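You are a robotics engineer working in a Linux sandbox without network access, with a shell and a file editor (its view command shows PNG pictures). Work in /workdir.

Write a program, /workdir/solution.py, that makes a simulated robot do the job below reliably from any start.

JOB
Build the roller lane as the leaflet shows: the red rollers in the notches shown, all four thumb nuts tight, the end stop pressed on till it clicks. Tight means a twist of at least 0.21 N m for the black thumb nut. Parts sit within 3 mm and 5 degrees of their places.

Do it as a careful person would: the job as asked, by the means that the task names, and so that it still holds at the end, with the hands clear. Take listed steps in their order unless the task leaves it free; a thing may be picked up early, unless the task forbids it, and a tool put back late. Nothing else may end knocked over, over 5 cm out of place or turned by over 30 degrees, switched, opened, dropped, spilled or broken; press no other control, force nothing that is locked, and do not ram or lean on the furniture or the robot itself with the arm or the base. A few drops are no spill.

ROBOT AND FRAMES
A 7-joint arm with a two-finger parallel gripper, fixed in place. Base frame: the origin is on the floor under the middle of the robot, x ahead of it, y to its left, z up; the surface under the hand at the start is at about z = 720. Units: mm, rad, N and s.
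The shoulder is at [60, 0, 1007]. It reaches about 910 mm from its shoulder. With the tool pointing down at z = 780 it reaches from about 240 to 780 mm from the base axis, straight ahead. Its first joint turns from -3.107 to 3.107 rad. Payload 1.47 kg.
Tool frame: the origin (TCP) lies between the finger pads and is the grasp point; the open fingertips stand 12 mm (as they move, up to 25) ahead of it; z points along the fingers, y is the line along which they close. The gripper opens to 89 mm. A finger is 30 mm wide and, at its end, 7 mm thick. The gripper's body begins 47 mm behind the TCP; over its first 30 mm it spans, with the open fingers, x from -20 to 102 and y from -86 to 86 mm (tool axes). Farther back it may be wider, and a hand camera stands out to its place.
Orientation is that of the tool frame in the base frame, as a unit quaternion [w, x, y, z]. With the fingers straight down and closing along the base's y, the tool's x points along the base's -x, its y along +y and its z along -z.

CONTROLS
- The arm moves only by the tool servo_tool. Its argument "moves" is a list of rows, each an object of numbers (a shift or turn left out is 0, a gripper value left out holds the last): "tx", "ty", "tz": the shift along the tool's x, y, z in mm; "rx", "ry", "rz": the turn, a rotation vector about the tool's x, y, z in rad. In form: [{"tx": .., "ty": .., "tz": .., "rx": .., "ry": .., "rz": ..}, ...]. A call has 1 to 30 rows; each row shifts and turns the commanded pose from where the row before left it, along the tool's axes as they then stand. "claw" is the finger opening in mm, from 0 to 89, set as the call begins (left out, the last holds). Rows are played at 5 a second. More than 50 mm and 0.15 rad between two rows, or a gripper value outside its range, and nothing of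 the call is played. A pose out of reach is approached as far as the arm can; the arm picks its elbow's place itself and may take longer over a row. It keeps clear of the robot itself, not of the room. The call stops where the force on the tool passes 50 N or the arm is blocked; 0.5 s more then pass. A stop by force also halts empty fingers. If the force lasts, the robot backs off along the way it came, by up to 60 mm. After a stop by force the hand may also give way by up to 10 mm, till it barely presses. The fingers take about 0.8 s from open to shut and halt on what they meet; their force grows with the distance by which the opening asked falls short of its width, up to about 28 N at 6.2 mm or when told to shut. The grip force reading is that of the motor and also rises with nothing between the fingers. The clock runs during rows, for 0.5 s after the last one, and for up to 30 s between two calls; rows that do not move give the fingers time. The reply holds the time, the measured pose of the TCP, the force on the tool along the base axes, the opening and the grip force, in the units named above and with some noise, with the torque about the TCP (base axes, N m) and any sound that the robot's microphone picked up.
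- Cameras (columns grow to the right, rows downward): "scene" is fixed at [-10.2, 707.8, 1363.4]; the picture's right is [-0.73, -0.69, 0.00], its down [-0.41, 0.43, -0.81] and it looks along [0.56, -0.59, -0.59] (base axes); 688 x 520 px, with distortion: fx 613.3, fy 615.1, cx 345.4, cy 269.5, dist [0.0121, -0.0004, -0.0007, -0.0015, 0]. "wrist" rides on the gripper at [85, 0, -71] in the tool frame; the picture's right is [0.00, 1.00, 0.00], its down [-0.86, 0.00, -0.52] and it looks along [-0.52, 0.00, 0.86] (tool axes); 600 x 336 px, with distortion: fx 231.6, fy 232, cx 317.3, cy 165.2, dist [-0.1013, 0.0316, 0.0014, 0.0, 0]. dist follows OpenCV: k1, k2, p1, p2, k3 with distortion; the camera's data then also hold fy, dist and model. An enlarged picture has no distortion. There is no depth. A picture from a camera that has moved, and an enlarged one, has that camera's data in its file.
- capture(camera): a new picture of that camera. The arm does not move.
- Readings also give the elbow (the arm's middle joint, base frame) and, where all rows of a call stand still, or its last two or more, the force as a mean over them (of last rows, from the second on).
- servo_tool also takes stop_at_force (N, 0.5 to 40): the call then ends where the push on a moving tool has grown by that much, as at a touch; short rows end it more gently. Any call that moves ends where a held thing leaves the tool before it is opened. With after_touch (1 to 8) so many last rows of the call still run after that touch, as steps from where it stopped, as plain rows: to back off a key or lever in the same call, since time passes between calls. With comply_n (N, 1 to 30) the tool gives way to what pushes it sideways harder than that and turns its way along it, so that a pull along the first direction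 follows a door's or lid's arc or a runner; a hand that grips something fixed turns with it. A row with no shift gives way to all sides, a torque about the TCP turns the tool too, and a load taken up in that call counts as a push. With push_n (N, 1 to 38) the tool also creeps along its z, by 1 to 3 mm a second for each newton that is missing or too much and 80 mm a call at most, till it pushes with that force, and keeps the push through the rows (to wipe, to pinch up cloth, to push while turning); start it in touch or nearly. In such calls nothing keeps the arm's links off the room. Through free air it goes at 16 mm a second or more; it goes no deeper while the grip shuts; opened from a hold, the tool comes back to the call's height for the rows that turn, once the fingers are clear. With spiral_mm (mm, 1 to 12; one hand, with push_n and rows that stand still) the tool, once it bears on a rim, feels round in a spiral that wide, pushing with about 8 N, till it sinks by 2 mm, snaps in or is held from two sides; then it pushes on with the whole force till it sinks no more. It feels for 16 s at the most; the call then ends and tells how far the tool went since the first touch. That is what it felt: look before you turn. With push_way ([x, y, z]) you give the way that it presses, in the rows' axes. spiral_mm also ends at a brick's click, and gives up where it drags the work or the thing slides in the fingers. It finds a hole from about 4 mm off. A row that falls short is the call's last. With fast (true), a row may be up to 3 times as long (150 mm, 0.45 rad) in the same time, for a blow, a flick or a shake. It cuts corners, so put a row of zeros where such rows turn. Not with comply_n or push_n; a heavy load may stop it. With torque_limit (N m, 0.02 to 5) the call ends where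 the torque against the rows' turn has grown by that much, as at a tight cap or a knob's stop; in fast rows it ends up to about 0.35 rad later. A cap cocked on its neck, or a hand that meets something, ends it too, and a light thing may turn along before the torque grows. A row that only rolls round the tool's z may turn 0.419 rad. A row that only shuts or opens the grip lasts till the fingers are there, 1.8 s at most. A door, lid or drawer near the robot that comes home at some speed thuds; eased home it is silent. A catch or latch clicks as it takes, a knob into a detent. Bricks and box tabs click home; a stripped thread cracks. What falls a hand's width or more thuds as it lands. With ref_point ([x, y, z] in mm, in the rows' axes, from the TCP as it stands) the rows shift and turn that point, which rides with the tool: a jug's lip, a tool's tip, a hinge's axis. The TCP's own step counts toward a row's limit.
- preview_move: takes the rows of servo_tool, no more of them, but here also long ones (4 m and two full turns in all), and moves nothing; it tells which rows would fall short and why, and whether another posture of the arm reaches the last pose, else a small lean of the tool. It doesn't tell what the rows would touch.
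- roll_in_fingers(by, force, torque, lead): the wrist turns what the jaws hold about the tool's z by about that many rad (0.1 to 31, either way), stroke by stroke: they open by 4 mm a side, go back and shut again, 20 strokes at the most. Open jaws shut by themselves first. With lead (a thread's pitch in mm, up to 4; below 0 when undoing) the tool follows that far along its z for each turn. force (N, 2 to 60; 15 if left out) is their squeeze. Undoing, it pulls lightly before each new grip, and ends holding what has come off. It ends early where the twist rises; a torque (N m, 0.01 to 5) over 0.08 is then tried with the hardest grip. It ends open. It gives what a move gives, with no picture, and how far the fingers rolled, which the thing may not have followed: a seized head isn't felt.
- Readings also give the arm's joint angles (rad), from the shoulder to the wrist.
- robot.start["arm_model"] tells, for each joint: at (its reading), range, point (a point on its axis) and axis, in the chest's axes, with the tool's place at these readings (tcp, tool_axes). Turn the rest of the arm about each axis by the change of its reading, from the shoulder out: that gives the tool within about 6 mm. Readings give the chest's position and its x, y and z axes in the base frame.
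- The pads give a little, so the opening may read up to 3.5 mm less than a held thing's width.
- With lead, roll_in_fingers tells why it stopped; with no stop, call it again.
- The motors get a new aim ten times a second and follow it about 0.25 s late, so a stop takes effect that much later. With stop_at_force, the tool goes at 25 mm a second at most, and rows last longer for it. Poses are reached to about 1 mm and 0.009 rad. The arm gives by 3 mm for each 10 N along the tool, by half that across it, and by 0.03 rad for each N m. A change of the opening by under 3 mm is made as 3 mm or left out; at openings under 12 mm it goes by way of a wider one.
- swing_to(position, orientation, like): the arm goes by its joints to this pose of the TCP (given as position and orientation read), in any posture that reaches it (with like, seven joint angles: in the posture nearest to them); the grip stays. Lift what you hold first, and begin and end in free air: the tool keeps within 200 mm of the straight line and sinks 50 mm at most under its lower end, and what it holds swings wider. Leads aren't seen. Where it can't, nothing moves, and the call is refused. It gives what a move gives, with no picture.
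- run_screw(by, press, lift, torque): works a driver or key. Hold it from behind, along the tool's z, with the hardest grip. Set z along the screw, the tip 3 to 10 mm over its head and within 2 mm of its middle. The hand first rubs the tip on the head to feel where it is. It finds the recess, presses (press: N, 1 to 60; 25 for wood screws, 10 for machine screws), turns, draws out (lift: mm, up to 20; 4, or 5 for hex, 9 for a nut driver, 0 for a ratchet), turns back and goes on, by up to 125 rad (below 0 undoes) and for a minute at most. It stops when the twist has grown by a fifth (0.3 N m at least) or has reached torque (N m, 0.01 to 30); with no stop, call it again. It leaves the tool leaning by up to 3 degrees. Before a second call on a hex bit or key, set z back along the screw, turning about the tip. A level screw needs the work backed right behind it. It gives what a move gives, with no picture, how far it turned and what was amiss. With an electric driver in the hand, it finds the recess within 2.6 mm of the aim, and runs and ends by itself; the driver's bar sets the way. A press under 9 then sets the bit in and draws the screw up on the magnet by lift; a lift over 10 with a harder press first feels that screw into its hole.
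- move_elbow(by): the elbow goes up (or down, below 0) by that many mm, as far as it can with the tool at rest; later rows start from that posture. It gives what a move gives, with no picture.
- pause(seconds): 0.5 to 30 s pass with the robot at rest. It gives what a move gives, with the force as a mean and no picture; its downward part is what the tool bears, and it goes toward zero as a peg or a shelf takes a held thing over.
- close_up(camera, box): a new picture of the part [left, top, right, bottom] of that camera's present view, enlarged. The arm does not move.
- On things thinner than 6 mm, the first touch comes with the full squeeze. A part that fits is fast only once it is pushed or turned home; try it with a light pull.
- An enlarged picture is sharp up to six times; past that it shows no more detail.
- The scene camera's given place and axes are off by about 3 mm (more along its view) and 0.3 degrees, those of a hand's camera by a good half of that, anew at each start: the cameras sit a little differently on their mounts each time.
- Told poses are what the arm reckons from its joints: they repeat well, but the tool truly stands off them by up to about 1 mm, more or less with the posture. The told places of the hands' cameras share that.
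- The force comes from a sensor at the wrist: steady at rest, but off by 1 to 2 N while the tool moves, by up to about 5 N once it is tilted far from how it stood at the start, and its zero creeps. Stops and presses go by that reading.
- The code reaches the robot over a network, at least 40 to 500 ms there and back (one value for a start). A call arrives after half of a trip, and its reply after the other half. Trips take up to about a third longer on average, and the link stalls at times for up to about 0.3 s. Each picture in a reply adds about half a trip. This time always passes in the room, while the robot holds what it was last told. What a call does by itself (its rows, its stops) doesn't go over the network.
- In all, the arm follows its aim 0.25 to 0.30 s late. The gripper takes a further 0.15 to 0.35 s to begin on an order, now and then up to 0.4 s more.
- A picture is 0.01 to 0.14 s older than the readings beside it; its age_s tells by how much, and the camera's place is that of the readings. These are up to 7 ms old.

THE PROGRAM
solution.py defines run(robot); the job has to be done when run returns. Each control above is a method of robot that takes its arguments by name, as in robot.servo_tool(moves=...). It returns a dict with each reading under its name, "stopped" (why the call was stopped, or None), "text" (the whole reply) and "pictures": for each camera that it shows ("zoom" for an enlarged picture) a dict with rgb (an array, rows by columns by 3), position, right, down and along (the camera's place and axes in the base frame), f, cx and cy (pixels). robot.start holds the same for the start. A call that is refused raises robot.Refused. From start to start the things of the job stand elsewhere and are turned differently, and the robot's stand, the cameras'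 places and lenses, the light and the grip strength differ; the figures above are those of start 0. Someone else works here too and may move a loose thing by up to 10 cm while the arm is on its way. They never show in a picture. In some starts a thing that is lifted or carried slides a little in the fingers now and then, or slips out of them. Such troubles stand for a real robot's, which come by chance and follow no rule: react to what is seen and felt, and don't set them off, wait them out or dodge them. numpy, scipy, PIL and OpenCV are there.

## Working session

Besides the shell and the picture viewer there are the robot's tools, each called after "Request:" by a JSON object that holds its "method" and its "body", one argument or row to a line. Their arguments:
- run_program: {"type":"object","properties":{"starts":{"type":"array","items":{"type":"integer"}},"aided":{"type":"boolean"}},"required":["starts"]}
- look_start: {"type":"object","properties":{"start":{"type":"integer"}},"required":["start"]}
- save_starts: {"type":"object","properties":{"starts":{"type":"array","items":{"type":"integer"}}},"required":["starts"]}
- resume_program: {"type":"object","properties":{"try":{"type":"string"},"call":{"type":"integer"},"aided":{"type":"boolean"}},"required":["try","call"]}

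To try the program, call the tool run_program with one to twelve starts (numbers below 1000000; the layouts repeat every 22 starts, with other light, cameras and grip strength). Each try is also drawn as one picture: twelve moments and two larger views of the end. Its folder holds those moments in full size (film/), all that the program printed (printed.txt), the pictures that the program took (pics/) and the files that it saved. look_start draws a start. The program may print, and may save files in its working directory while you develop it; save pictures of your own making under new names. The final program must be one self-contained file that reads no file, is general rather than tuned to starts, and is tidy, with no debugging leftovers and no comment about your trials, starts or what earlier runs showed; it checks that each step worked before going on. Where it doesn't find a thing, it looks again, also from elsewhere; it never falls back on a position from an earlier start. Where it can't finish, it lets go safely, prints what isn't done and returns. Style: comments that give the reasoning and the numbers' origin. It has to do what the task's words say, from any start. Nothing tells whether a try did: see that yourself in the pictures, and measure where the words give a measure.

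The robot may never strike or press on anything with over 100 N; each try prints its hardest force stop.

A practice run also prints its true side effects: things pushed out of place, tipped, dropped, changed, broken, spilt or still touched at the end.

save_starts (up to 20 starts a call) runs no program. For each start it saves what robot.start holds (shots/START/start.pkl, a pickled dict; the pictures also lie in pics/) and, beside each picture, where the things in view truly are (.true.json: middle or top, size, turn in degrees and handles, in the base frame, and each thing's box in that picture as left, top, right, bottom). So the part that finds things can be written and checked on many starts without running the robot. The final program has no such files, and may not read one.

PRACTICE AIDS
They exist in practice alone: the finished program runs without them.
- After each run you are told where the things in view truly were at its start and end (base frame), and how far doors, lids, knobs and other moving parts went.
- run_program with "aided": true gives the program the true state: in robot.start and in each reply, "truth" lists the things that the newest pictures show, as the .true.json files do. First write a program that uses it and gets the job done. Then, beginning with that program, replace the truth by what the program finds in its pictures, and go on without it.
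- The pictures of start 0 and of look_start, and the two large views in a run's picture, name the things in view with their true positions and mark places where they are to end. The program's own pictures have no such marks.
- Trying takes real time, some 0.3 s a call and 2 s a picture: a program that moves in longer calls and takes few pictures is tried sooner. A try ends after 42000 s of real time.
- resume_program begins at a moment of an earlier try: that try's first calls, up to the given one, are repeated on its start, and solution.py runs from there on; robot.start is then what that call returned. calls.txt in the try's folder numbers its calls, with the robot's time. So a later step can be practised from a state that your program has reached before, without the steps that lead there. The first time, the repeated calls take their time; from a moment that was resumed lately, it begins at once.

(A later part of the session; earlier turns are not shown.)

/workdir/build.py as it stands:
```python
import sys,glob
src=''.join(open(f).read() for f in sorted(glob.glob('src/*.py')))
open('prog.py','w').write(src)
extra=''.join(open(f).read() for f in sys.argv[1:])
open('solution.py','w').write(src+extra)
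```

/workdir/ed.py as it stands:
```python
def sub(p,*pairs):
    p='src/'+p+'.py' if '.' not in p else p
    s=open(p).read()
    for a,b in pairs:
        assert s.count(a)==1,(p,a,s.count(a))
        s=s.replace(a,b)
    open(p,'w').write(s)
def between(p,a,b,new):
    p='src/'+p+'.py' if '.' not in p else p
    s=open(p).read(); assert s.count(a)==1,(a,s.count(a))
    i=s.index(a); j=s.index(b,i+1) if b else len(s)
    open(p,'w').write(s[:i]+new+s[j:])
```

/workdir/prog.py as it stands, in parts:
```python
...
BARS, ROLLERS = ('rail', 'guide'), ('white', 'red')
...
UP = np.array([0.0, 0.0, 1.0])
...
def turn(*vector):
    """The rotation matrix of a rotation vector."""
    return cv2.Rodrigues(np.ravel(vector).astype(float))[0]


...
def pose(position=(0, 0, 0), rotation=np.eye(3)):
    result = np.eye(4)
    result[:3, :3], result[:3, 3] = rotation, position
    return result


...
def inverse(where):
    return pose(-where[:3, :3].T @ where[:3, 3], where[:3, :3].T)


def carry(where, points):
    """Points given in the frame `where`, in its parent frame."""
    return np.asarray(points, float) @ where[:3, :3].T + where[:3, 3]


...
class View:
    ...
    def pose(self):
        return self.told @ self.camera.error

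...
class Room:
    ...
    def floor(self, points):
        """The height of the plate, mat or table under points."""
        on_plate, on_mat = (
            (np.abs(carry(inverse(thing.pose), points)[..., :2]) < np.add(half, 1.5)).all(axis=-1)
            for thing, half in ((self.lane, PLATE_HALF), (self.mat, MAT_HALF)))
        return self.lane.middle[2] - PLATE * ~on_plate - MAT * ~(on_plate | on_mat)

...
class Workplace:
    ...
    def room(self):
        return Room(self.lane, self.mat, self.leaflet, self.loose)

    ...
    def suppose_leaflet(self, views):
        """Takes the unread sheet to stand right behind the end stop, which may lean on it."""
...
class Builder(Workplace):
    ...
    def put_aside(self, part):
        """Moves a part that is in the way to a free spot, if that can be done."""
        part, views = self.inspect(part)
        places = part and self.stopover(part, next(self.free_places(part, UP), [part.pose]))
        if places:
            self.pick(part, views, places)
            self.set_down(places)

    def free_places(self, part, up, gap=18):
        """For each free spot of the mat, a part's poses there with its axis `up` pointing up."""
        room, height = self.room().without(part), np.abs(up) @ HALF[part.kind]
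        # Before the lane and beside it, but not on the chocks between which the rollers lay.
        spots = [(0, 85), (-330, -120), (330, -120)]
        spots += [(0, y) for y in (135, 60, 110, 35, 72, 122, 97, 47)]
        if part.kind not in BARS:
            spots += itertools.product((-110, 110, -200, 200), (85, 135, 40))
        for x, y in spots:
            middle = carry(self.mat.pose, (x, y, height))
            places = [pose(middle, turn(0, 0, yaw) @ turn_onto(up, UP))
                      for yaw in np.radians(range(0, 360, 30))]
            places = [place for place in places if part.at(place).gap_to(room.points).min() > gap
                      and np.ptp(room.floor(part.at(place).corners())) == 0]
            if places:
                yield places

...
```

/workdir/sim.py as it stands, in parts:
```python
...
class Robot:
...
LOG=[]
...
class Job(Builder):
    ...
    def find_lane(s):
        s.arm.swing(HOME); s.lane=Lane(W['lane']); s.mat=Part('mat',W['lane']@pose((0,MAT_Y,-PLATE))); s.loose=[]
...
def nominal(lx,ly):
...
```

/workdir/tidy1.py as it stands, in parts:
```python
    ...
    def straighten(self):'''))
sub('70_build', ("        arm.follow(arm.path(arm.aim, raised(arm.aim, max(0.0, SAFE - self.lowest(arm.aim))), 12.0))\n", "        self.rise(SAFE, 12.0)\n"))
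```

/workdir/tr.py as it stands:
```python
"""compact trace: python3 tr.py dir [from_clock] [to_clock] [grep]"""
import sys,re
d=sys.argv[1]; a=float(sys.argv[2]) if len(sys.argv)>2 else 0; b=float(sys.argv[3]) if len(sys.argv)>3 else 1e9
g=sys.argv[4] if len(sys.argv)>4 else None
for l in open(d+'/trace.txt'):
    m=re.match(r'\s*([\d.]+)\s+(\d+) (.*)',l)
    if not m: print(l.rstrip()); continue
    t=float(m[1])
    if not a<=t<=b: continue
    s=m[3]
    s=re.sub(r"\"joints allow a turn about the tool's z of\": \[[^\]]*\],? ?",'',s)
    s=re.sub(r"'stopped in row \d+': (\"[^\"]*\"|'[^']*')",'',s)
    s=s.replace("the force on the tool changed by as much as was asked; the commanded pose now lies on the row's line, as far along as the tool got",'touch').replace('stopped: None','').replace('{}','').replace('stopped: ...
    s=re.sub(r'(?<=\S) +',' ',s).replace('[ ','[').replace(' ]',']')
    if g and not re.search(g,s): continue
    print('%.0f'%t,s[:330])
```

Request:
{"method": "run_program", "body": {
  "starts": [12,19,20,34,42]
}}

```text
start 12: the program ran to its end; ended at 2008 s after 803 calls; force stops 0; side effects: none; picture: runs/043_start12/film.png
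truly, at the start (base frame, mm): notched rail middle [459.0, 70.0, 740.0], turned -90.0 degrees; yellow guide middle [377.0, 70.0, 734.0], turned -90.0 degrees; notched rail middle [418.0, 70.0, 740.0], turned -90.0 degrees; yellow guide middle [337.0, 70.0, 734.0], turned -90.0 degrees; white roller middle [461.0, 410.0, 738.0], turned -90.0 degrees; red brake roller middle [513.0, -270.0, 738.0], turned -90.0 degrees; white roller middle [357.0, 410.0, 738.0], turned -90.0 degrees; white roller middle [409.0, -270.0, 738.0], turned -90.0 degrees; red brake roller middle [513.0, 410.0, 738.0], turned -90.0 degrees; white roller middle [746.0, -342.0, 732.0], turned 88.0 degrees; white roller middle [409.0, 410.0, 738.0], turned -90.0 degrees; white roller middle [461.0, -270.0, 738.0], turned -90.0 degrees; white roller middle [565.0, 410.0, 738.0], turned -90.0 degrees; white roller middle [357.0, -270.0, 738.0], turned -90.0 degrees; black thumb nut middle [674.0, 375.0, 728.0], turned 175.0 degrees; black thumb nut middle [614.0, 331.0, 734.0], turned 68.0 degrees
truly, at the end (base frame, mm): notched rail middle [643.0, 70.0, 746.0], turned -90.0 degrees; yellow guide middle [643.0, 70.0, 768.0], turned -90.0 degrees; notched rail middle [501.0, 70.0, 746.0], turned -90.0 degrees; yellow guide middle [501.0, 70.0, 768.0], turned -90.0 degrees; white roller middle [571.0, 241.0, 751.0], turned -180.0 degrees; red brake roller middle [572.0, 90.0, 751.0], turned 0.0 degrees; white roller middle [573.0, -62.0, 751.0], turned -180.0 degrees; white roller middle [573.0, 52.0, 751.0], turned 0.0 degrees; red brake roller middle [571.0, 204.0, 751.0], turned -180.0 degrees; white roller middle [572.0, -24.0, 751.0], turned -180.0 degrees; white roller middle [572.0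, 165.0, 751.0], turned -180.0 degrees; white roller middle [572.0, 127.0, 751.0], turned 0.0 degrees; white roller middle [573.0, -101.0, 751.0], turned -180.0 degrees; white roller middle [573.0, 14.0, 751.0], turned 0.0 degrees; black thumb nut middle [643.0, 275.0, 784.0], turned 96.0 degrees; black thumb nut middle [501.0, 275.0, 784.0], turned 72.0 degrees
red roller: something is in its way
The lane is built.
calls 803 real 3736

start 19: the program ran to its end; ended at 2168 s after 778 calls; force stops 0; side effects: none; picture: runs/043_start19/film.png
truly, at the start (base frame, mm): notched rail middle [559.0, -30.0, 740.0], turned -90.0 degrees; yellow guide middle [477.0, -30.0, 734.0], turned -90.0 degrees; notched rail middle [518.0, -30.0, 740.0], turned -90.0 degrees; yellow guide middle [437.0, -30.0, 734.0], turned -90.0 degrees; white roller middle [561.0, 310.0, 738.0], turned -90.0 degrees; red brake roller middle [613.0, -370.0, 738.0], turned -90.0 degrees; white roller middle [457.0, 310.0, 738.0], turned -90.0 degrees; white roller middle [509.0, -370.0, 738.0], turned -90.0 degrees; red brake roller middle [613.0, 310.0, 738.0], turned -90.0 degrees; white roller middle [665.0, -370.0, 738.0], turned -90.0 degrees; white roller middle [582.0, 430.0, 732.0], turned 173.0 degrees; white roller middle [561.0, -370.0, 738.0], turned -90.0 degrees; white roller middle [665.0, 310.0, 738.0], turned -90.0 degrees; white roller middle [457.0, -370.0, 738.0], turned -90.0 degrees; black thumb nut middle [727.0, 242.0, 734.0], turned -90.0 degrees; black thumb nut middle [775.0, 268.0, 728.0], turned 159.0 degrees
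truly, at the end (base frame, mm): notched rail middle [603.0, -30.0, 746.0], turned -90.0 degrees; yellow guide middle [745.0, -30.0, 768.0], turned -90.0 degrees; notched rail middle [745.0, -30.0, 746.0], turned -90.0 degrees; yellow guide middle [603.0, -30.0, 768.0], turned -90.0 degrees; white roller middle [675.0, 141.0, 751.0], turned 180.0 degrees; red brake roller middle [676.0, -10.0, 751.0], turned 0.0 degrees; white roller middle [676.0, 27.0, 751.0], turned 180.0 degrees; white roller middle [674.0, -125.0, 751.0], turned 0.0 degrees; red brake roller middle [676.0, 104.0, 751.0], turned 180.0 degrees; white roller middle [675.0, 66.0, 751.0], turned 0.0 degrees; white roller middle [673.0, -200.0, 751.0], turned -180.0 degrees; white roller middle [674.0, -48.0, 751.0], turned 0.0 degrees; white roller middle [674.0, -162.0, 751.0], turned 180.0 degrees; white roller middle [674.0, -86.0, 751.0], turned 0.0 degrees; black thumb nut middle [603.0, 175.0, 784.0], turned -73.0 degrees; black thumb nut middle [745.0, 175.0, 784.0], turned 132.0 degrees
end stop: the arm fell short
The lane is built.
calls 778 real 3793

start 20: the program ran to its end; ended at 2083 s after 771 calls; force stops 0; side effects: none; picture: runs/043_start20/film.png
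truly, at the start (base frame, mm): notched rail middle [409.0, -30.0, 740.0], turned -90.0 degrees; yellow guide middle [327.0, -30.0, 734.0], turned -90.0 degrees; notched rail middle [368.0, -30.0, 740.0], turned -90.0 degrees; yellow guide middle [287.0, -30.0, 734.0], turned -90.0 degrees; white roller middle [493.0, 442.0, 732.0], turned 177.0 degrees; red brake roller middle [463.0, -370.0, 738.0], turned -90.0 degrees; white roller middle [307.0, 310.0, 738.0], turned -90.0 degrees; white roller middle [359.0, -370.0, 738.0], turned -90.0 degrees; red brake roller middle [463.0, 310.0, 738.0], turned -90.0 degrees; white roller middle [569.0, -429.0, 738.0], turned 13.0 degrees; white roller middle [359.0, 310.0, 738.0], turned -90.0 degrees; white roller middle [411.0, -370.0, 738.0], turned -90.0 degrees; white roller middle [515.0, 310.0, 738.0], turned -90.0 degrees; white roller middle [307.0, -370.0, 738.0], turned -90.0 degrees; black thumb nut middle [577.0, 242.0, 734.0], turned -90.0 degrees; black thumb nut middle [597.0, 312.0, 734.0], turned 65.0 degrees
truly, at the end (base frame, mm): notched rail middle [595.0, -28.0, 746.0], turned -90.0 degrees; yellow guide middle [594.0, -29.0, 768.0], turned -90.0 degrees; notched rail middle [452.0, -29.0, 746.0], turned -90.0 degrees; yellow guide middle [452.0, -29.0, 768.0], turned -90.0 degrees; white roller middle [523.0, -200.0, 751.0], turned -180.0 degrees; red brake roller middle [523.0, -9.0, 751.0], turned 0.0 degrees; white roller middle [523.0, 29.0, 751.0], turned -180.0 degrees; white roller middle [523.0, -85.0, 751.0], turned 0.0 degrees; red brake roller middle [524.0, 105.0, 751.0], turned -180.0 degrees; white roller middle [524.0, -161.0, 751.0], turned 0.0 degrees; white roller middle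 [524.0, 67.0, 751.0], turned -180.0 degrees; white roller middle [524.0, -47.0, 751.0], turned 0.0 degrees; white roller middle [524.0, 142.0, 751.0], turned -180.0 degrees; white roller middle [523.0, -123.0, 751.0], turned 0.0 degrees; black thumb nut middle [452.0, 176.0, 784.0], turned -133.0 degrees; black thumb nut middle [594.0, 176.0, 784.0], turned 37.0 degrees
The lane is built.
calls 771 real 3880

start 34: the program ran to its end; ended at 2466 s after 912 calls; force stops 0; side effects: none; picture: runs/043_start34/film.png
truly, at the start (base frame, mm): notched rail middle [459.0, 70.0, 740.0], turned -90.0 degrees; yellow guide middle [377.0, 70.0, 734.0], turned -90.0 degrees; notched rail middle [418.0, 70.0, 740.0], turned -90.0 degrees; yellow guide middle [337.0, 70.0, 734.0], turned -90.0 degrees; white roller middle [461.0, 410.0, 738.0], turned -90.0 degrees; red brake roller middle [513.0, -270.0, 738.0], turned -90.0 degrees; white roller middle [357.0, 410.0, 738.0], turned -90.0 degrees; white roller middle [409.0, -270.0, 738.0], turned -90.0 degrees; red brake roller middle [513.0, 410.0, 738.0], turned -90.0 degrees; white roller middle [746.0, -342.0, 732.0], turned 88.0 degrees; white roller middle [409.0, 410.0, 738.0], turned -90.0 degrees; white roller middle [461.0, -270.0, 738.0], turned -90.0 degrees; white roller middle [565.0, 410.0, 738.0], turned -90.0 degrees; white roller middle [357.0, -270.0, 738.0], turned -90.0 degrees; black thumb nut middle [674.0, 375.0, 728.0], turned 175.0 degrees; black thumb nut middle [614.0, 331.0, 734.0], turned 68.0 degrees
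truly, at the end (base frame, mm): notched rail middle [645.0, 70.0, 746.0], turned -90.0 degrees; yellow guide middle [644.0, 70.0, 768.0], turned -90.0 degrees; notched rail middle [503.0, 70.0, 746.0], turned -90.0 degrees; yellow guide middle [503.0, 70.0, 768.0], turned -90.0 degrees; white roller middle [574.0, 165.0, 751.0], turned -180.0 degrees; red brake roller middle [573.0, 90.0, 751.0], turned 0.0 degrees; white roller middle [574.0, 128.0, 751.0], turned -180.0 degrees; white roller middle [575.0, 52.0, 751.0], turned 0.0 degrees; red brake roller middle [574.0, 204.0, 751.0], turned -180.0 degrees; white roller middle [573.0, -101.0, 751.0], turned -180.0 degrees; white roller middle [575.0, 242.0, 751.0], turned -180.0 degrees; white roller middle [574.0, -24.0, 751.0], turned 0.0 degrees; white roller middle [574.0, -63.0, 751.0], turned -180.0 degrees; white roller middle [573.0, 14.0, 751.0], turned 0.0 degrees; black thumb nut middle [645.0, 274.0, 784.0], turned 60.0 degrees; black thumb nut middle [503.0, 275.0, 784.0], turned 11.0 degrees
white roller: the hand had no room to grip it
The lane is built.
calls 912 real 4236

start 42: the program ran to its end; ended at 1647 s after 586 calls; force stops 0; side effects: none; picture: runs/043_start42/film.png
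truly, at the start (base frame, mm): notched rail middle [409.0, -30.0, 740.0], turned -90.0 degrees; yellow guide middle [327.0, -30.0, 734.0], turned -90.0 degrees; notched rail middle [368.0, -30.0, 740.0], turned -90.0 degrees; yellow guide middle [287.0, -30.0, 734.0], turned -90.0 degrees; white roller middle [493.0, 442.0, 732.0], turned 177.0 degrees; red brake roller middle [463.0, -370.0, 738.0], turned -90.0 degrees; white roller middle [307.0, 310.0, 738.0], turned -90.0 degrees; white roller middle [359.0, -370.0, 738.0], turned -90.0 degrees; red brake roller middle [463.0, 310.0, 738.0], turned -90.0 degrees; white roller middle [569.0, -429.0, 738.0], turned 13.0 degrees; white roller middle [359.0, 310.0, 738.0], turned -90.0 degrees; white roller middle [411.0, -370.0, 738.0], turned -90.0 degrees; white roller middle [515.0, 310.0, 738.0], turned -90.0 degrees; white roller middle [307.0, -370.0, 738.0], turned -90.0 degrees; black thumb nut middle [577.0, 242.0, 734.0], turned -90.0 degrees; black thumb nut middle [597.0, 312.0, 734.0], turned 65.0 degrees
truly, at the end (base frame, mm): notched rail middle [409.0, -30.0, 740.0], turned -90.0 degrees; yellow guide middle [327.0, -30.0, 734.0], turned -90.0 degrees; notched rail middle [368.0, -30.0, 740.0], turned -90.0 degrees; yellow guide middle [287.0, -30.0, 734.0], turned -90.0 degrees; white roller middle [493.0, 442.0, 732.0], turned 177.0 degrees; red brake roller middle [463.0, -370.0, 738.0], turned -90.0 degrees; white roller middle [307.0, 310.0, 738.0], turned -90.0 degrees; white roller middle [359.0, -370.0, 738.0], turned -90.0 degrees; red brake roller middle [463.0, 310.0, 738.0], turned -90.0 degrees; white roller middle [569.0, -429.0, 738.0], turned 13.0 degrees; white roller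 middle [359.0, 310.0, 738.0], turned -90.0 degrees; white roller middle [411.0, -370.0, 738.0], turned -90.0 degrees; white roller middle [515.0, 310.0, 738.0], turned -90.0 degrees; white roller middle [307.0, -370.0, 738.0], turned -90.0 degrees; black thumb nut middle [577.0, 242.0, 734.0], turned -90.0 degrees; black thumb nut middle [597.0, 312.0, 734.0], turned 65.0 degrees
getting ready: the end stop was in front of the leaflet
getting ready: the end stop was in front of the leaflet
getting ready: the end stop was in front of the leaflet
getting ready: the end stop was in front of the leaflet
getting ready: the end stop was in front of the leaflet
getting ready: the end stop was in front of the leaflet
getting ready: the end stop was in front of the leaflet
getting ready: the end stop was in front of the leaflet
getting ready: the leaflet could not be read
getting ready: the end stop was in front of the leaflet
Gave up at: getting ready. Not built: anything.
calls 586 real 1831
```

```bash
cd /workdir && grep -A1 FAIL /tmp/bash_jobs.1000/e5465c368346/stdout | cut -c1-200; python3 tr.py runs/043_start42 0 420 | grep -v "measure_lane\|calibrate" | cut -c1-230 | head -50; echo ======; python3 tr.py runs/043_start19 0 9999 "nut lean|roll_in" | sed -E "s/pos \[[^]]*\] //; s/'lead': 1.0, //" | cut -c1-260
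```

```text
5 [624.  70.] FAIL 82s {'thumb nut: the hand had no room to grip it [install:2004>fetch:1738]': 10}
      white [-248. -368.  738.] z[0. 0. 1.] x[-0.1  1.   0. ]; red [-71. 461. 732.] z[0. 0. 1.] x[1.  0.1 0. ]; nut [ 109. -234.  728.] z[0. 0. 1.] x[ 0.6 -0.8  0. ]; nut [ 98. 348. 731.] z[ 0.6 -0.1 
8 . feel{ 5.0} pos [634.5, 249.2, 766.8] F [0.4, 0.0, 0.5] M [0.0, 0.08, 0.01] op 72.2 
12 left 1.3461289547801896
15 55.9
44 read_leaflet call 26
89  None
89 suppose_leaflet call 42
89  [666.12 213.5 740.23] [795.5 -793.3 -1418.3]
138  lane [523.68 -30.31 730.92] [-0.1 0.4 1571.6] cam [-0.23 -0.19 -1.34] [-4.4 2.8 2.6]
138 fit prepare mat views [1, 2, 3, 4, 5, 6] q 0.67 [0.51 0.56 0.52 0.85 0.85 0.98] moved [-0.24 0.15 0.] [0. 0. -0.4]
138 survey call 60
138  loose rail [1. 156. 8.] 0.99; guide [1. 196. 3.] 0.99; rail [0. 115. 9.] 0.98; guide [0. 236. 2.] 0.97; nut [272. -53. 3.] 0.96; stop [242. -126. 20.] 0.93; nut [-317. -88. 4.] 0.92; nut [-256. -37. 3.] 0.90; white [341. 9. 4
138 put_aside stop [242.45 -125.6 19.97] tilt 0.79 q 0.93 call 60
138  inspect stop [242.45 -125.6 19.97] tilt 0.79 q 0.93 call 60
175   fit inspect stop views [24, 25] q 0.90 [0.95 0.84] moved [1.14 -0.12 0.12] [-5.3 18.1 3.2]
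175   right_way_up stop [242.57 -124.88 20.86] tilt 0.77 q 0.90 call 64
181    [0.7 0. 0.72]
181  stopover stop [242.57 -124.88 20.86] tilt 0.77 q 0.90 call 66
181   -> 0 []
192 straighten call 67
219 read_leaflet call 86
262  None
262 suppose_leaflet call 102
262  [665.49 212.52 740.43] [795. -794.1 -1419.7]
300  lane [523.7 -30.11 730.99] [-0.5 0.6 1571.1] cam [-0.23 0.51 -1.46] [-1.5 2.3 3.6]
300 fit prepare mat views [28, 29, 30, 31, 32, 33] q 0.74 [0.79 0.61 0.55 0.94 0.87 0.81] moved [-0.01 -0.61 0.] [0. 0. 0.4]
300 survey call 120
300  loose guide [-0. 196. 3.] 1.00; guide [-0. 236. 2.] 0.97; rail [-0. 155. 10.] 0.97; rail [-0. 114. 9.] 0.95; stop [243. -125. 21.] 0.94; nut [-256. -38. 3.] 0.94; nut [-317. -88. 3.] 0.92; nut [272. -54. 3.] 0.92; nut [343. -
300 put_aside stop [242.56 -125.14 20.53] tilt 0.72 q 0.94 call 120
300  inspect stop [242.56 -125.14 20.53] tilt 0.72 q 0.94 call 120
337   fit inspect stop views [51, 52] q 0.94 [0.97 0.9] moved [0.48 0.13 0.11] [-1.2 -47.5 -4.8]
337   right_way_up stop [242.42 -124.86 20.92] tilt 0.77 q 0.94 call 124
343    [0.69 0. 0.72]
343  stopover stop [242.42 -124.86 20.92] tilt 0.77 q 0.94 call 126
343   -> 0 []
354 straighten call 127
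381 read_leaflet call 146
======
917   nut lean [0.04 -0.13 0.] 189.80684169522436
922   . roll_in_fingers {'by': 31.0, 'torque': 0.3} F [-0.5, -0.1, -0.2] M [0.04, -0.08, -0.02] op 41.3 {'mean force': [-0.44, 0.33, -0.39], 'fingers rolled': 19.024, 'strokes': 7}
996   . roll_in_fingers {'by': 31.0, 'torque': 0.3} F [-0.9, -0.1, -0.1] M [0.04, -0.14, -0.02] op 42.5 stopped: the twist at the wrist rose to the torque asked for {'mean force': [-0.89, -0.2, 0.07], 'fingers rolled': 18.5, 'strokes': 8}
1076   . roll_in_fingers {'by': 1.0, 'torque': 0.3} F [-0.6, -0.4, -0.2] M [0.07, -0.09, -0.01] op 42.5 stopped: the twist at the wrist rose to the torque asked for {'mean force': [-0.7, -0.36, -0.07], 'fingers rolled': 0.017, 'strokes': 2}
1156   nut lean [-0.04 -0.09 0.] 158.02708917180212
1163   . roll_in_fingers {'by': 31.0, 'torque': 0.3} F [-0.4, -0.7, -0.2] M [0.13, -0.06, -0.01] op 42.1 {'mean force': [-1.05, -0.62, -0.32], 'fingers rolled': 19.024, 'strokes': 7}
1235   . roll_in_fingers {'by': 31.0, 'torque': 0.3} F [-0.3, -0.7, 0.3] M [0.13, -0.03, -0.02] op 42.5 stopped: the twist at the wrist rose to the torque asked for {'mean force': [-0.28, -0.52, 0.17], 'fingers rolled': 18.169, 'strokes': 8}
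1314   . roll_in_fingers {'by': 1.0, 'torque': 0.3} F [-0.3, -0.7, 0.0] M [0.12, -0.03, -0.02] op 41.3 stopped: the twist at the wrist rose to the torque asked for {'mean force': [-0.52, -0.74, 0.07], 'fingers rolled': 0.017, 'strokes': 2}
1390   nut lean [-0.01 -0.04 0.] 10.142551142702928
1395   . roll_in_fingers {'by': 31.0, 'torque': 0.3} F [-0.4, 0.2, 0.4] M [-0.02, -0.07, -0.04] op 41.3 {'mean force': [-0.7, -0.12, -0.28], 'fingers rolled': 18.675, 'strokes': 7}
1466   . roll_in_fingers {'by': 31.0, 'torque': 0.3} F [-0.4, -0.3, 0.5] M [0.06, -0.06, -0.04] op 41.3 {'mean force': [-0.93, -0.45, 0.32], 'fingers rolled': 18.675, 'strokes': 7}
1538   . roll_in_fingers {'by': 31.0, 'torque': 0.3} F [-0.7, -0.3, 0.2] M [0.07, -0.09, -0.05] op 42.1 stopped: the twist at the wrist rose to the torque asked for {'mean force': [-0.37, -0.26, 0.31], 'fingers rolled': 0.297, 'strokes': 2}
1553   . roll_in_fingers {'by': 1.0, 'torque': 0.3} F [-0.4, -0.6, 0.6] M [0.1, -0.06, -0.05] op 42.5 stopped: the twist at the wrist rose to the torque asked for {'mean force': [-0.35, -0.53, 0.36], 'fingers rolled': 0.017, 'strokes': 2}
1632   nut lean [0.02 -0.07 0.] 35.01233030974413
1638   . roll_in_fingers {'by': 31.0, 'torque': 0.3} F [-1.0, -0.4, 0.6] M [0.08, -0.14, -0.03] op 42.1 {'mean force': [-0.71, -0.91, -0.09], 'fingers rolled': 18.675, 'strokes': 7}
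1710   . roll_in_fingers {'by': 31.0, 'torque': 0.3} F [-1.3, -0.4, 0.5] M [0.06, -0.19, -0.04] op 41.3 {'mean force': [-1.28, -0.58, 0.65], 'fingers rolled': 18.675, 'strokes': 7}
1781   . roll_in_fingers {'by': 31.0, 'torque': 0.3} F [-1.3, -0.6, 0.4] M [0.1, -0.19, -0.03] op 42.5 stopped: the twist at the wrist rose to the torque asked for {'mean force': [-1.14, -0.45, 0.42], 'fingers rolled': 0.716, 'strokes': 2}
1798   . roll_in_fingers {'by': 1.0, 'torque': 0.3} F [-0.8, -0.5, 0.5] M [0.08, -0.1, -0.03] op 42.5 stopped: the twist at the wrist rose to the torque asked for {'mean force': [-0.91, -0.42, 0.52], 'fingers rolled': 0.279, 'strokes': 2}
```

```bash
cd /workdir && cat > t41.py <<'E'
import sim; from sim import *
def trial(lx,ly,ch,stop):
    parts=nominal(lx,ly)
    for i,p in ch.items(): parts[i].pose=p
    parts[18].pose=stop
    sim.W={'lane':pose((lx,ly,732),turn(0,0,np.pi/2)),'parts':parts}
    j=Job(Robot()); j.find_lane(); j.loose=parts
    j.search=lambda v,w:[parts[18]]
    j.suppose_leaflet(None); LOG.clear()
    n=len(list(j.free_places(parts[18],UP))); t=time.time()
    j.put_aside(parts[18]); p=j.loose[-1]
    print(lx,ly,'free spots',n,LOG,carry(inverse(j.mat.pose),p.middle),p.pose[2,:3],round(time.time()-t))
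for lx,ly in ((524,-30),(674,-30),(624,70),(574,-130)):
    ch={15:pose((lx+73,ly+342,734)),16:pose((lx+37,ly-256,734)),17:pose((lx+88,ly-317,734)),5:pose((lx+45,ly-399,738),turn(0,0,0.22))}
    trial(lx,ly,ch,pose((lx+124.7,ly+243,751.3),turn(0,0.768,0)))
E
python3 build.py; python3 t41.py; cat > e3.py <<'E'
from ed import *
sub('70_build',("""        if part.kind not in BARS:
            spots += itertools.product((-110, 110, -200, 200), (85, 135, 40))
        for x, y in spots:
            middle = carry(self.mat.pose, (x, y, height))
""","""        if part.kind not in BARS:   # while the mat is still full, also on the table beside it
            spots += itertools.product((-110, 110, -200, 200), (85, 135, 40))
            spots += [(390, -130), (-390, -130), (-485, 90), (-485, 0), (485, 0)]
        for x, y in spots:
            middle = carry(self.mat.pose, (x, y, 0))
            middle[2] = room.floor(middle) + height
"""),
("For each free spot of the mat, a part's","For each free spot on the table, a part's"))
E
python3 e3.py && python3 build.py && echo && python3 t41.py
```

```text
524 -30 free spots 1 [] [ 243.  -206.7   25.3] [-0.69  0.    0.72] 10
674 -30 free spots 1 [] [ 243.  -206.7   25.3] [-0.69  0.    0.72] 8
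624 70 free spots 1 [] [ 243.  -206.7   25.3] [-0.69  0.    0.72] 9
574 -130 free spots 1 [] [ 243.  -206.7   25.3] [-0.69  0.    0.72] 9

524 -30 free spots 4 ['stopover stop'] [-485.   90.   27.] [-0.  0.  1.] 4
674 -30 free spots 4 ['stopover stop'] [-485.   90.    6.] [-1. -0.  0.] 6
624 70 free spots 4 ['stopover stop', 'ROLL'] [-485.   90.   27.] [-0.  0.  1.] 3
574 -130 free spots 4 ['stopover stop'] [-485.   90.    6.] [-1. -0.  0.] 6
```

```bash
cd /workdir && python3 tr.py runs/043_start12 0 9999 | grep -B9 -A1 "SETBACK" | cut -c1-260; echo =====; python3 tr.py runs/043_start19 0 9999 | grep -B9 -A1 "SETBACK" | cut -c1-260; echo ====; python3 tr.py runs/043_start34 0 9999 | grep -B7 -A6 "SETBACK" | cut -c1-200
```

```text
238   fit pick red views [54, 55, 56] q 0.89 [0.87 0.96 0.86] moved [-0.16 -0.02 -0.12] [0. 3.8 0.3]
238   . feel{ 5.0} pos [512.1, -270.7, 759.6] F [0.0, 0.0, 0.6] M [0.01, 0.0, -0.02] op 40.2 
246   held [0.17 0. 20.47] x [-1. 0. 0.] z [-0. -0. -1.] open 23.8 lean [-0. 0. 0.] joints [0.5 0.93 -1.24 1.93 1.01 1.1 0.4] model roll 1.04
250  measure_hold call 159
250   fit measure_hold red views [57] q 0.38 [0.38] moved [0.6 0.23 -0.3] [0. 1.5 -5.7]
250   fit measure_hold red views [57] q 0.68 [0.68] moved [-6.88 -0.11 -6.08] [0. -174.9 0.7]
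250   held [7.07 -0.11 26.54] x [-0.98 0. -0.17] z [0.17 -0. -0.98] open 23.8 lean [-0. 0. 0.] joints [1.13 0.74 -1.09 1.97 0.81 0.96 -0.36] model roll 0.18
250  fit check_lane lane views [58] q 0.66 [0.66] moved [0.43 0.29 0.] [0. 0. -1.8]
252  . feel{ 6.0} pos [563.4, 89.0, 804.2] F [-0.8, -0.5, 0.3] M [0.05, 0.05, 0.0] op 23.8 row 5: touch 
254  !! SETBACK something is in its way
254 recover call 163
=====
2001   fit measure_hold stop views [198] q 1.00 [1.] moved [0.1 0.35 -1.31] [-3.6 -2.3 5.9]
2001   held [-5.82 -0.1 35.97] x [-0.01 -1. -0.] z [0.26 0. -0.97] open 24.2 lean [-0. -0.26 0.] joints [0.4 0.53 -0.11 1.77 -0.04 0.59 0.34] model roll 0.40
2001  fit check_lane lane views [199] q 0.78 [0.78] moved [0.47 0.58 0.] [0. 0. -0.7]
2004  . feel{ 6.0} pos [670.3, 175.1, 825.2] F [-1.1, -0.7, 0.4] M [0.1, -0.09, 0.0] op 24.2 
2007  settle calls 1 miss [0.05 0.16 0.35] [1.2 -3.4 0.9]
2007  lower [670.35 174.94 801.15] call 712
2007   . feel{ 4.0} pos [670.2, 175.1, 816.4] F [-1.9, -0.7, 0.1] M [0.1, -0.1, 0.0] op 24.2 row 8: touch 
2009   . servo_tool {'push_n': 6.0, 'spiral_mm': 2.0, 'push_way': [-0.25471377345746005, -0.002295630748582446, 0.9670137660294851]} pos [668.2, 175.9, 801.8] F [-2.1, -3.7, 6.2] M [-0.04, -0.1, -0.06] op 24.2 {'mean force': [-2.2, -2.9, 5.7], 'the tool went s
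2027   -> True
2032  !! SETBACK the arm fell short
2032 recover call 717
====
819   -> 0 []
819  inspect white [464.5 -143.65 5.14] tilt 0.01 q 0.47 call 389
830   fit inspect white views [124, 125] q 0.45 [0.47 0.43] moved [-0.81 -1.45 -1.] [-3. -162.6 20.6]
830  inspect white [-124.66 308.02 5.69] tilt 0.06 q 0.44 call 393
848   fit inspect white views [126, 127] q 0.24 [0.12 0.35] moved [-2.63 5.81 1.43] [3.2 78.2 102.8]
848  drag_clear white [-412.37 -189.97 -0.44] tilt 0.01 q 0.81 call 398
854   . feel{ 3.0} pos [756.2, -342.1, 767.7] F [0.5, 0.4, -0.1] M [-0.04, 0.01, -0.02] op 0.0 row 20: touch 
864  !! SETBACK the hand had no room to grip it
864 recover call 402
866  straighten call 403
874  measure_lane call 406
887   fit measure_lane lane views [128, 129, 130, 131] q 0.88 [0.93 0.85 0.83 0.9] moved [0.13 -0.04 -0.] [-0. 0. 0.1]
887   fit measure_lane lane views [128, 129, 130, 131] q 1.00 [1. 1. 1. 1.] moved [-0.06 0.04 -0.] [0. 0. -0.3]
887  survey call 414
```

```bash
cd /workdir && python3 build.py dev_log.py dev_x.py && wc -l solution.py && cat dev_x.py | head -80
```

```text
2301 solution.py

# ---- development only: staged cases ----
def _is(self, x, y):
    scene = self.arm.robot.start['pictures']['scene']['position']
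    return abs(scene[0] - x) + abs(scene[1] - y) < 0.3
LEANS = [0.14, 0.10, None, 0.07]
_over_nut = Builder.over_nut
def _leaning(self, middle):
    tool = _over_nut(self, middle)
    lean = LEANS[sum(p.kind == 'nut' for p in self.lane.built)]
    if _is(self, 279.7, 513.2) and lean:
        axes = tool_axes(np.pi + heading(middle), lean * unit(np.cross(middle - self.arm.shoulder, UP)))
        tool = pose(middle + 4 * UP - (tip_reach(28) - 4) * axes[:, 2], axes)
    say('nut lean', yaw_and_lean(tool)[1], self.arm.posture(tool).stretch)
    return tool
Builder.over_nut = _leaning
_prep1 = Builder.prepare
def _staged(self):
    arm = self.arm
    if not hasattr(self, 'staged'):
        self.staged = True
        if _is(self, -30.5, -539.4):        # the stop over the drawing
            arm.swing(HOME)
            L = pose((524, -30, 732), turn(0, 0, np.pi / 2))
            self.lane, self.mat = Lane(L), Part('mat', L @ pose((0, MAT_Y, -PLATE)))
            self.leaflet = L @ pose((188, -155, 28.8), turn(0, 0, np.pi) @ turn(1.02, 0, 0))
            stop = Part('stop', pose((648.7, 249.6, 751.3), turn(0, 0.768, 0)))
            axes = tool_axes(np.pi, (0, -0.3, 0))
            tool = pose(stop.middle + (-9, 0, 2) - (tip_reach(56) - 8) * axes[:, 2], axes)
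            arm.move(backed(tool, 120), claw=72.0); arm.move(backed(tool, 50))
            say('left', arm.feel(tool, 5.0, step=3.0)); arm.grip(0); say(arm.opening)
            arm.move(raised(arm.aim, 2), shifted(arm.aim, (0, -36, 2)), shifted(arm.aim, (0, -36, 0.3)), step=5.0)
            arm.grip(66); arm.move(backed(arm.aim, 120), step=20.0)
            self.lane = self.mat = self.leaflet = None
        if _is(self, -120.1, -906.9):       # the roller nearer to the crates
            arm.swing(HOME); arm.grip(0)
            axes = tool_axes(np.pi / 2, (0, -0.6, 0))
            def at(x, z): return pose(np.array((x, -342, z)) - tip_reach(0) * axes[:, 2], axes)
            arm.move(at(660, 830), at(712, 770), at(718, 733))
            arm.move(at(748, 733), step=1.0)
            arm.move(at(700, 770), at(650, 850))
    return _prep1(self)
Builder.prepare = _staged
_wrap(Builder, 'put_aside'); _wrap(Workplace, 'suppose_leaflet', lambda s, r: say(pp(s.leaflet)))
```

Request:
{"method": "run_program", "body": {
  "starts": [42]
}}

```text
start 42: the program ran to its end; ended at 2213 s after 860 calls; force stops 0; side effects: none; picture: runs/044_start42/film.png
truly, at the start (base frame, mm): notched rail middle [409.0, -30.0, 740.0], turned -90.0 degrees; yellow guide middle [327.0, -30.0, 734.0], turned -90.0 degrees; notched rail middle [368.0, -30.0, 740.0], turned -90.0 degrees; yellow guide middle [287.0, -30.0, 734.0], turned -90.0 degrees; white roller middle [493.0, 442.0, 732.0], turned 177.0 degrees; red brake roller middle [463.0, -370.0, 738.0], turned -90.0 degrees; white roller middle [307.0, 310.0, 738.0], turned -90.0 degrees; white roller middle [359.0, -370.0, 738.0], turned -90.0 degrees; red brake roller middle [463.0, 310.0, 738.0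], turned -90.0 degrees; white roller middle [569.0, -429.0, 738.0], turned 13.0 degrees; white roller middle [359.0, 310.0, 738.0], turned -90.0 degrees; white roller middle [411.0, -370.0, 738.0], turned -90.0 degrees; white roller middle [515.0, 310.0, 738.0], turned -90.0 degrees; white roller middle [307.0, -370.0, 738.0], turned -90.0 degrees; black thumb nut middle [577.0, 242.0, 734.0], turned -90.0 degrees; black thumb nut middle [597.0, 312.0, 734.0], turned 65.0 degrees
truly, at the end (base frame, mm): notched rail middle [595.0, -31.0, 746.0], turned -90.0 degrees; yellow guide middle [594.0, -31.0, 768.0], turned -90.0 degrees; notched rail middle [452.0, -31.0, 746.0], turned -90.0 degrees; yellow guide middle [453.0, -30.0, 768.0], turned -90.0 degrees; white roller middle [523.0, -201.0, 751.0], turned 180.0 degrees; red brake roller middle [524.0, -12.0, 751.0], turned 0.0 degrees; white roller middle [523.0, -163.0, 751.0], turned 180.0 degrees; white roller middle [524.0, -49.0, 751.0], turned 0.0 degrees; red brake roller middle [524.0, 103.0, 751.0], turned 180.0 degrees; white roller middle [524.0, -125.0, 751.0], turned 0.0 degrees; white roller middle [524.0, 65.0, 751.0], turned 180.0 degrees; white roller middle [524.0, 27.0, 751.0], turned 0.0 degrees; white roller middle [524.0, 140.0, 751.0], turned 180.0 degrees; white roller middle [524.0, -87.0, 751.0], turned 0.0 degrees; black thumb nut middle [453.0, 175.0, 784.0], turned -123.0 degrees; black thumb nut middle [595.0, 175.0, 784.0], turned 113.0 degrees
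getting ready: the end stop was in front of the leaflet
The lane is built.
calls 860 real 4437
```

```bash
cd /workdir && python3 build.py && wc -l solution.py && awk 'length>100' solution.py | wc -l && grep -n -i -E "debug|trace|pickle|open\(|truth|start [0-9]|trial|earlier run|dev_" solution.py | head -20; python3 -m pyflakes solution.py 2>&1 | head; cp solution.py final_candidate1.py; md5sum solution.py
```

```text
2118 solution.py
0
python3.13: No module named pyflakes
6cbf8ee9bcfe0bd381df16f6507fb340  solution.py
```

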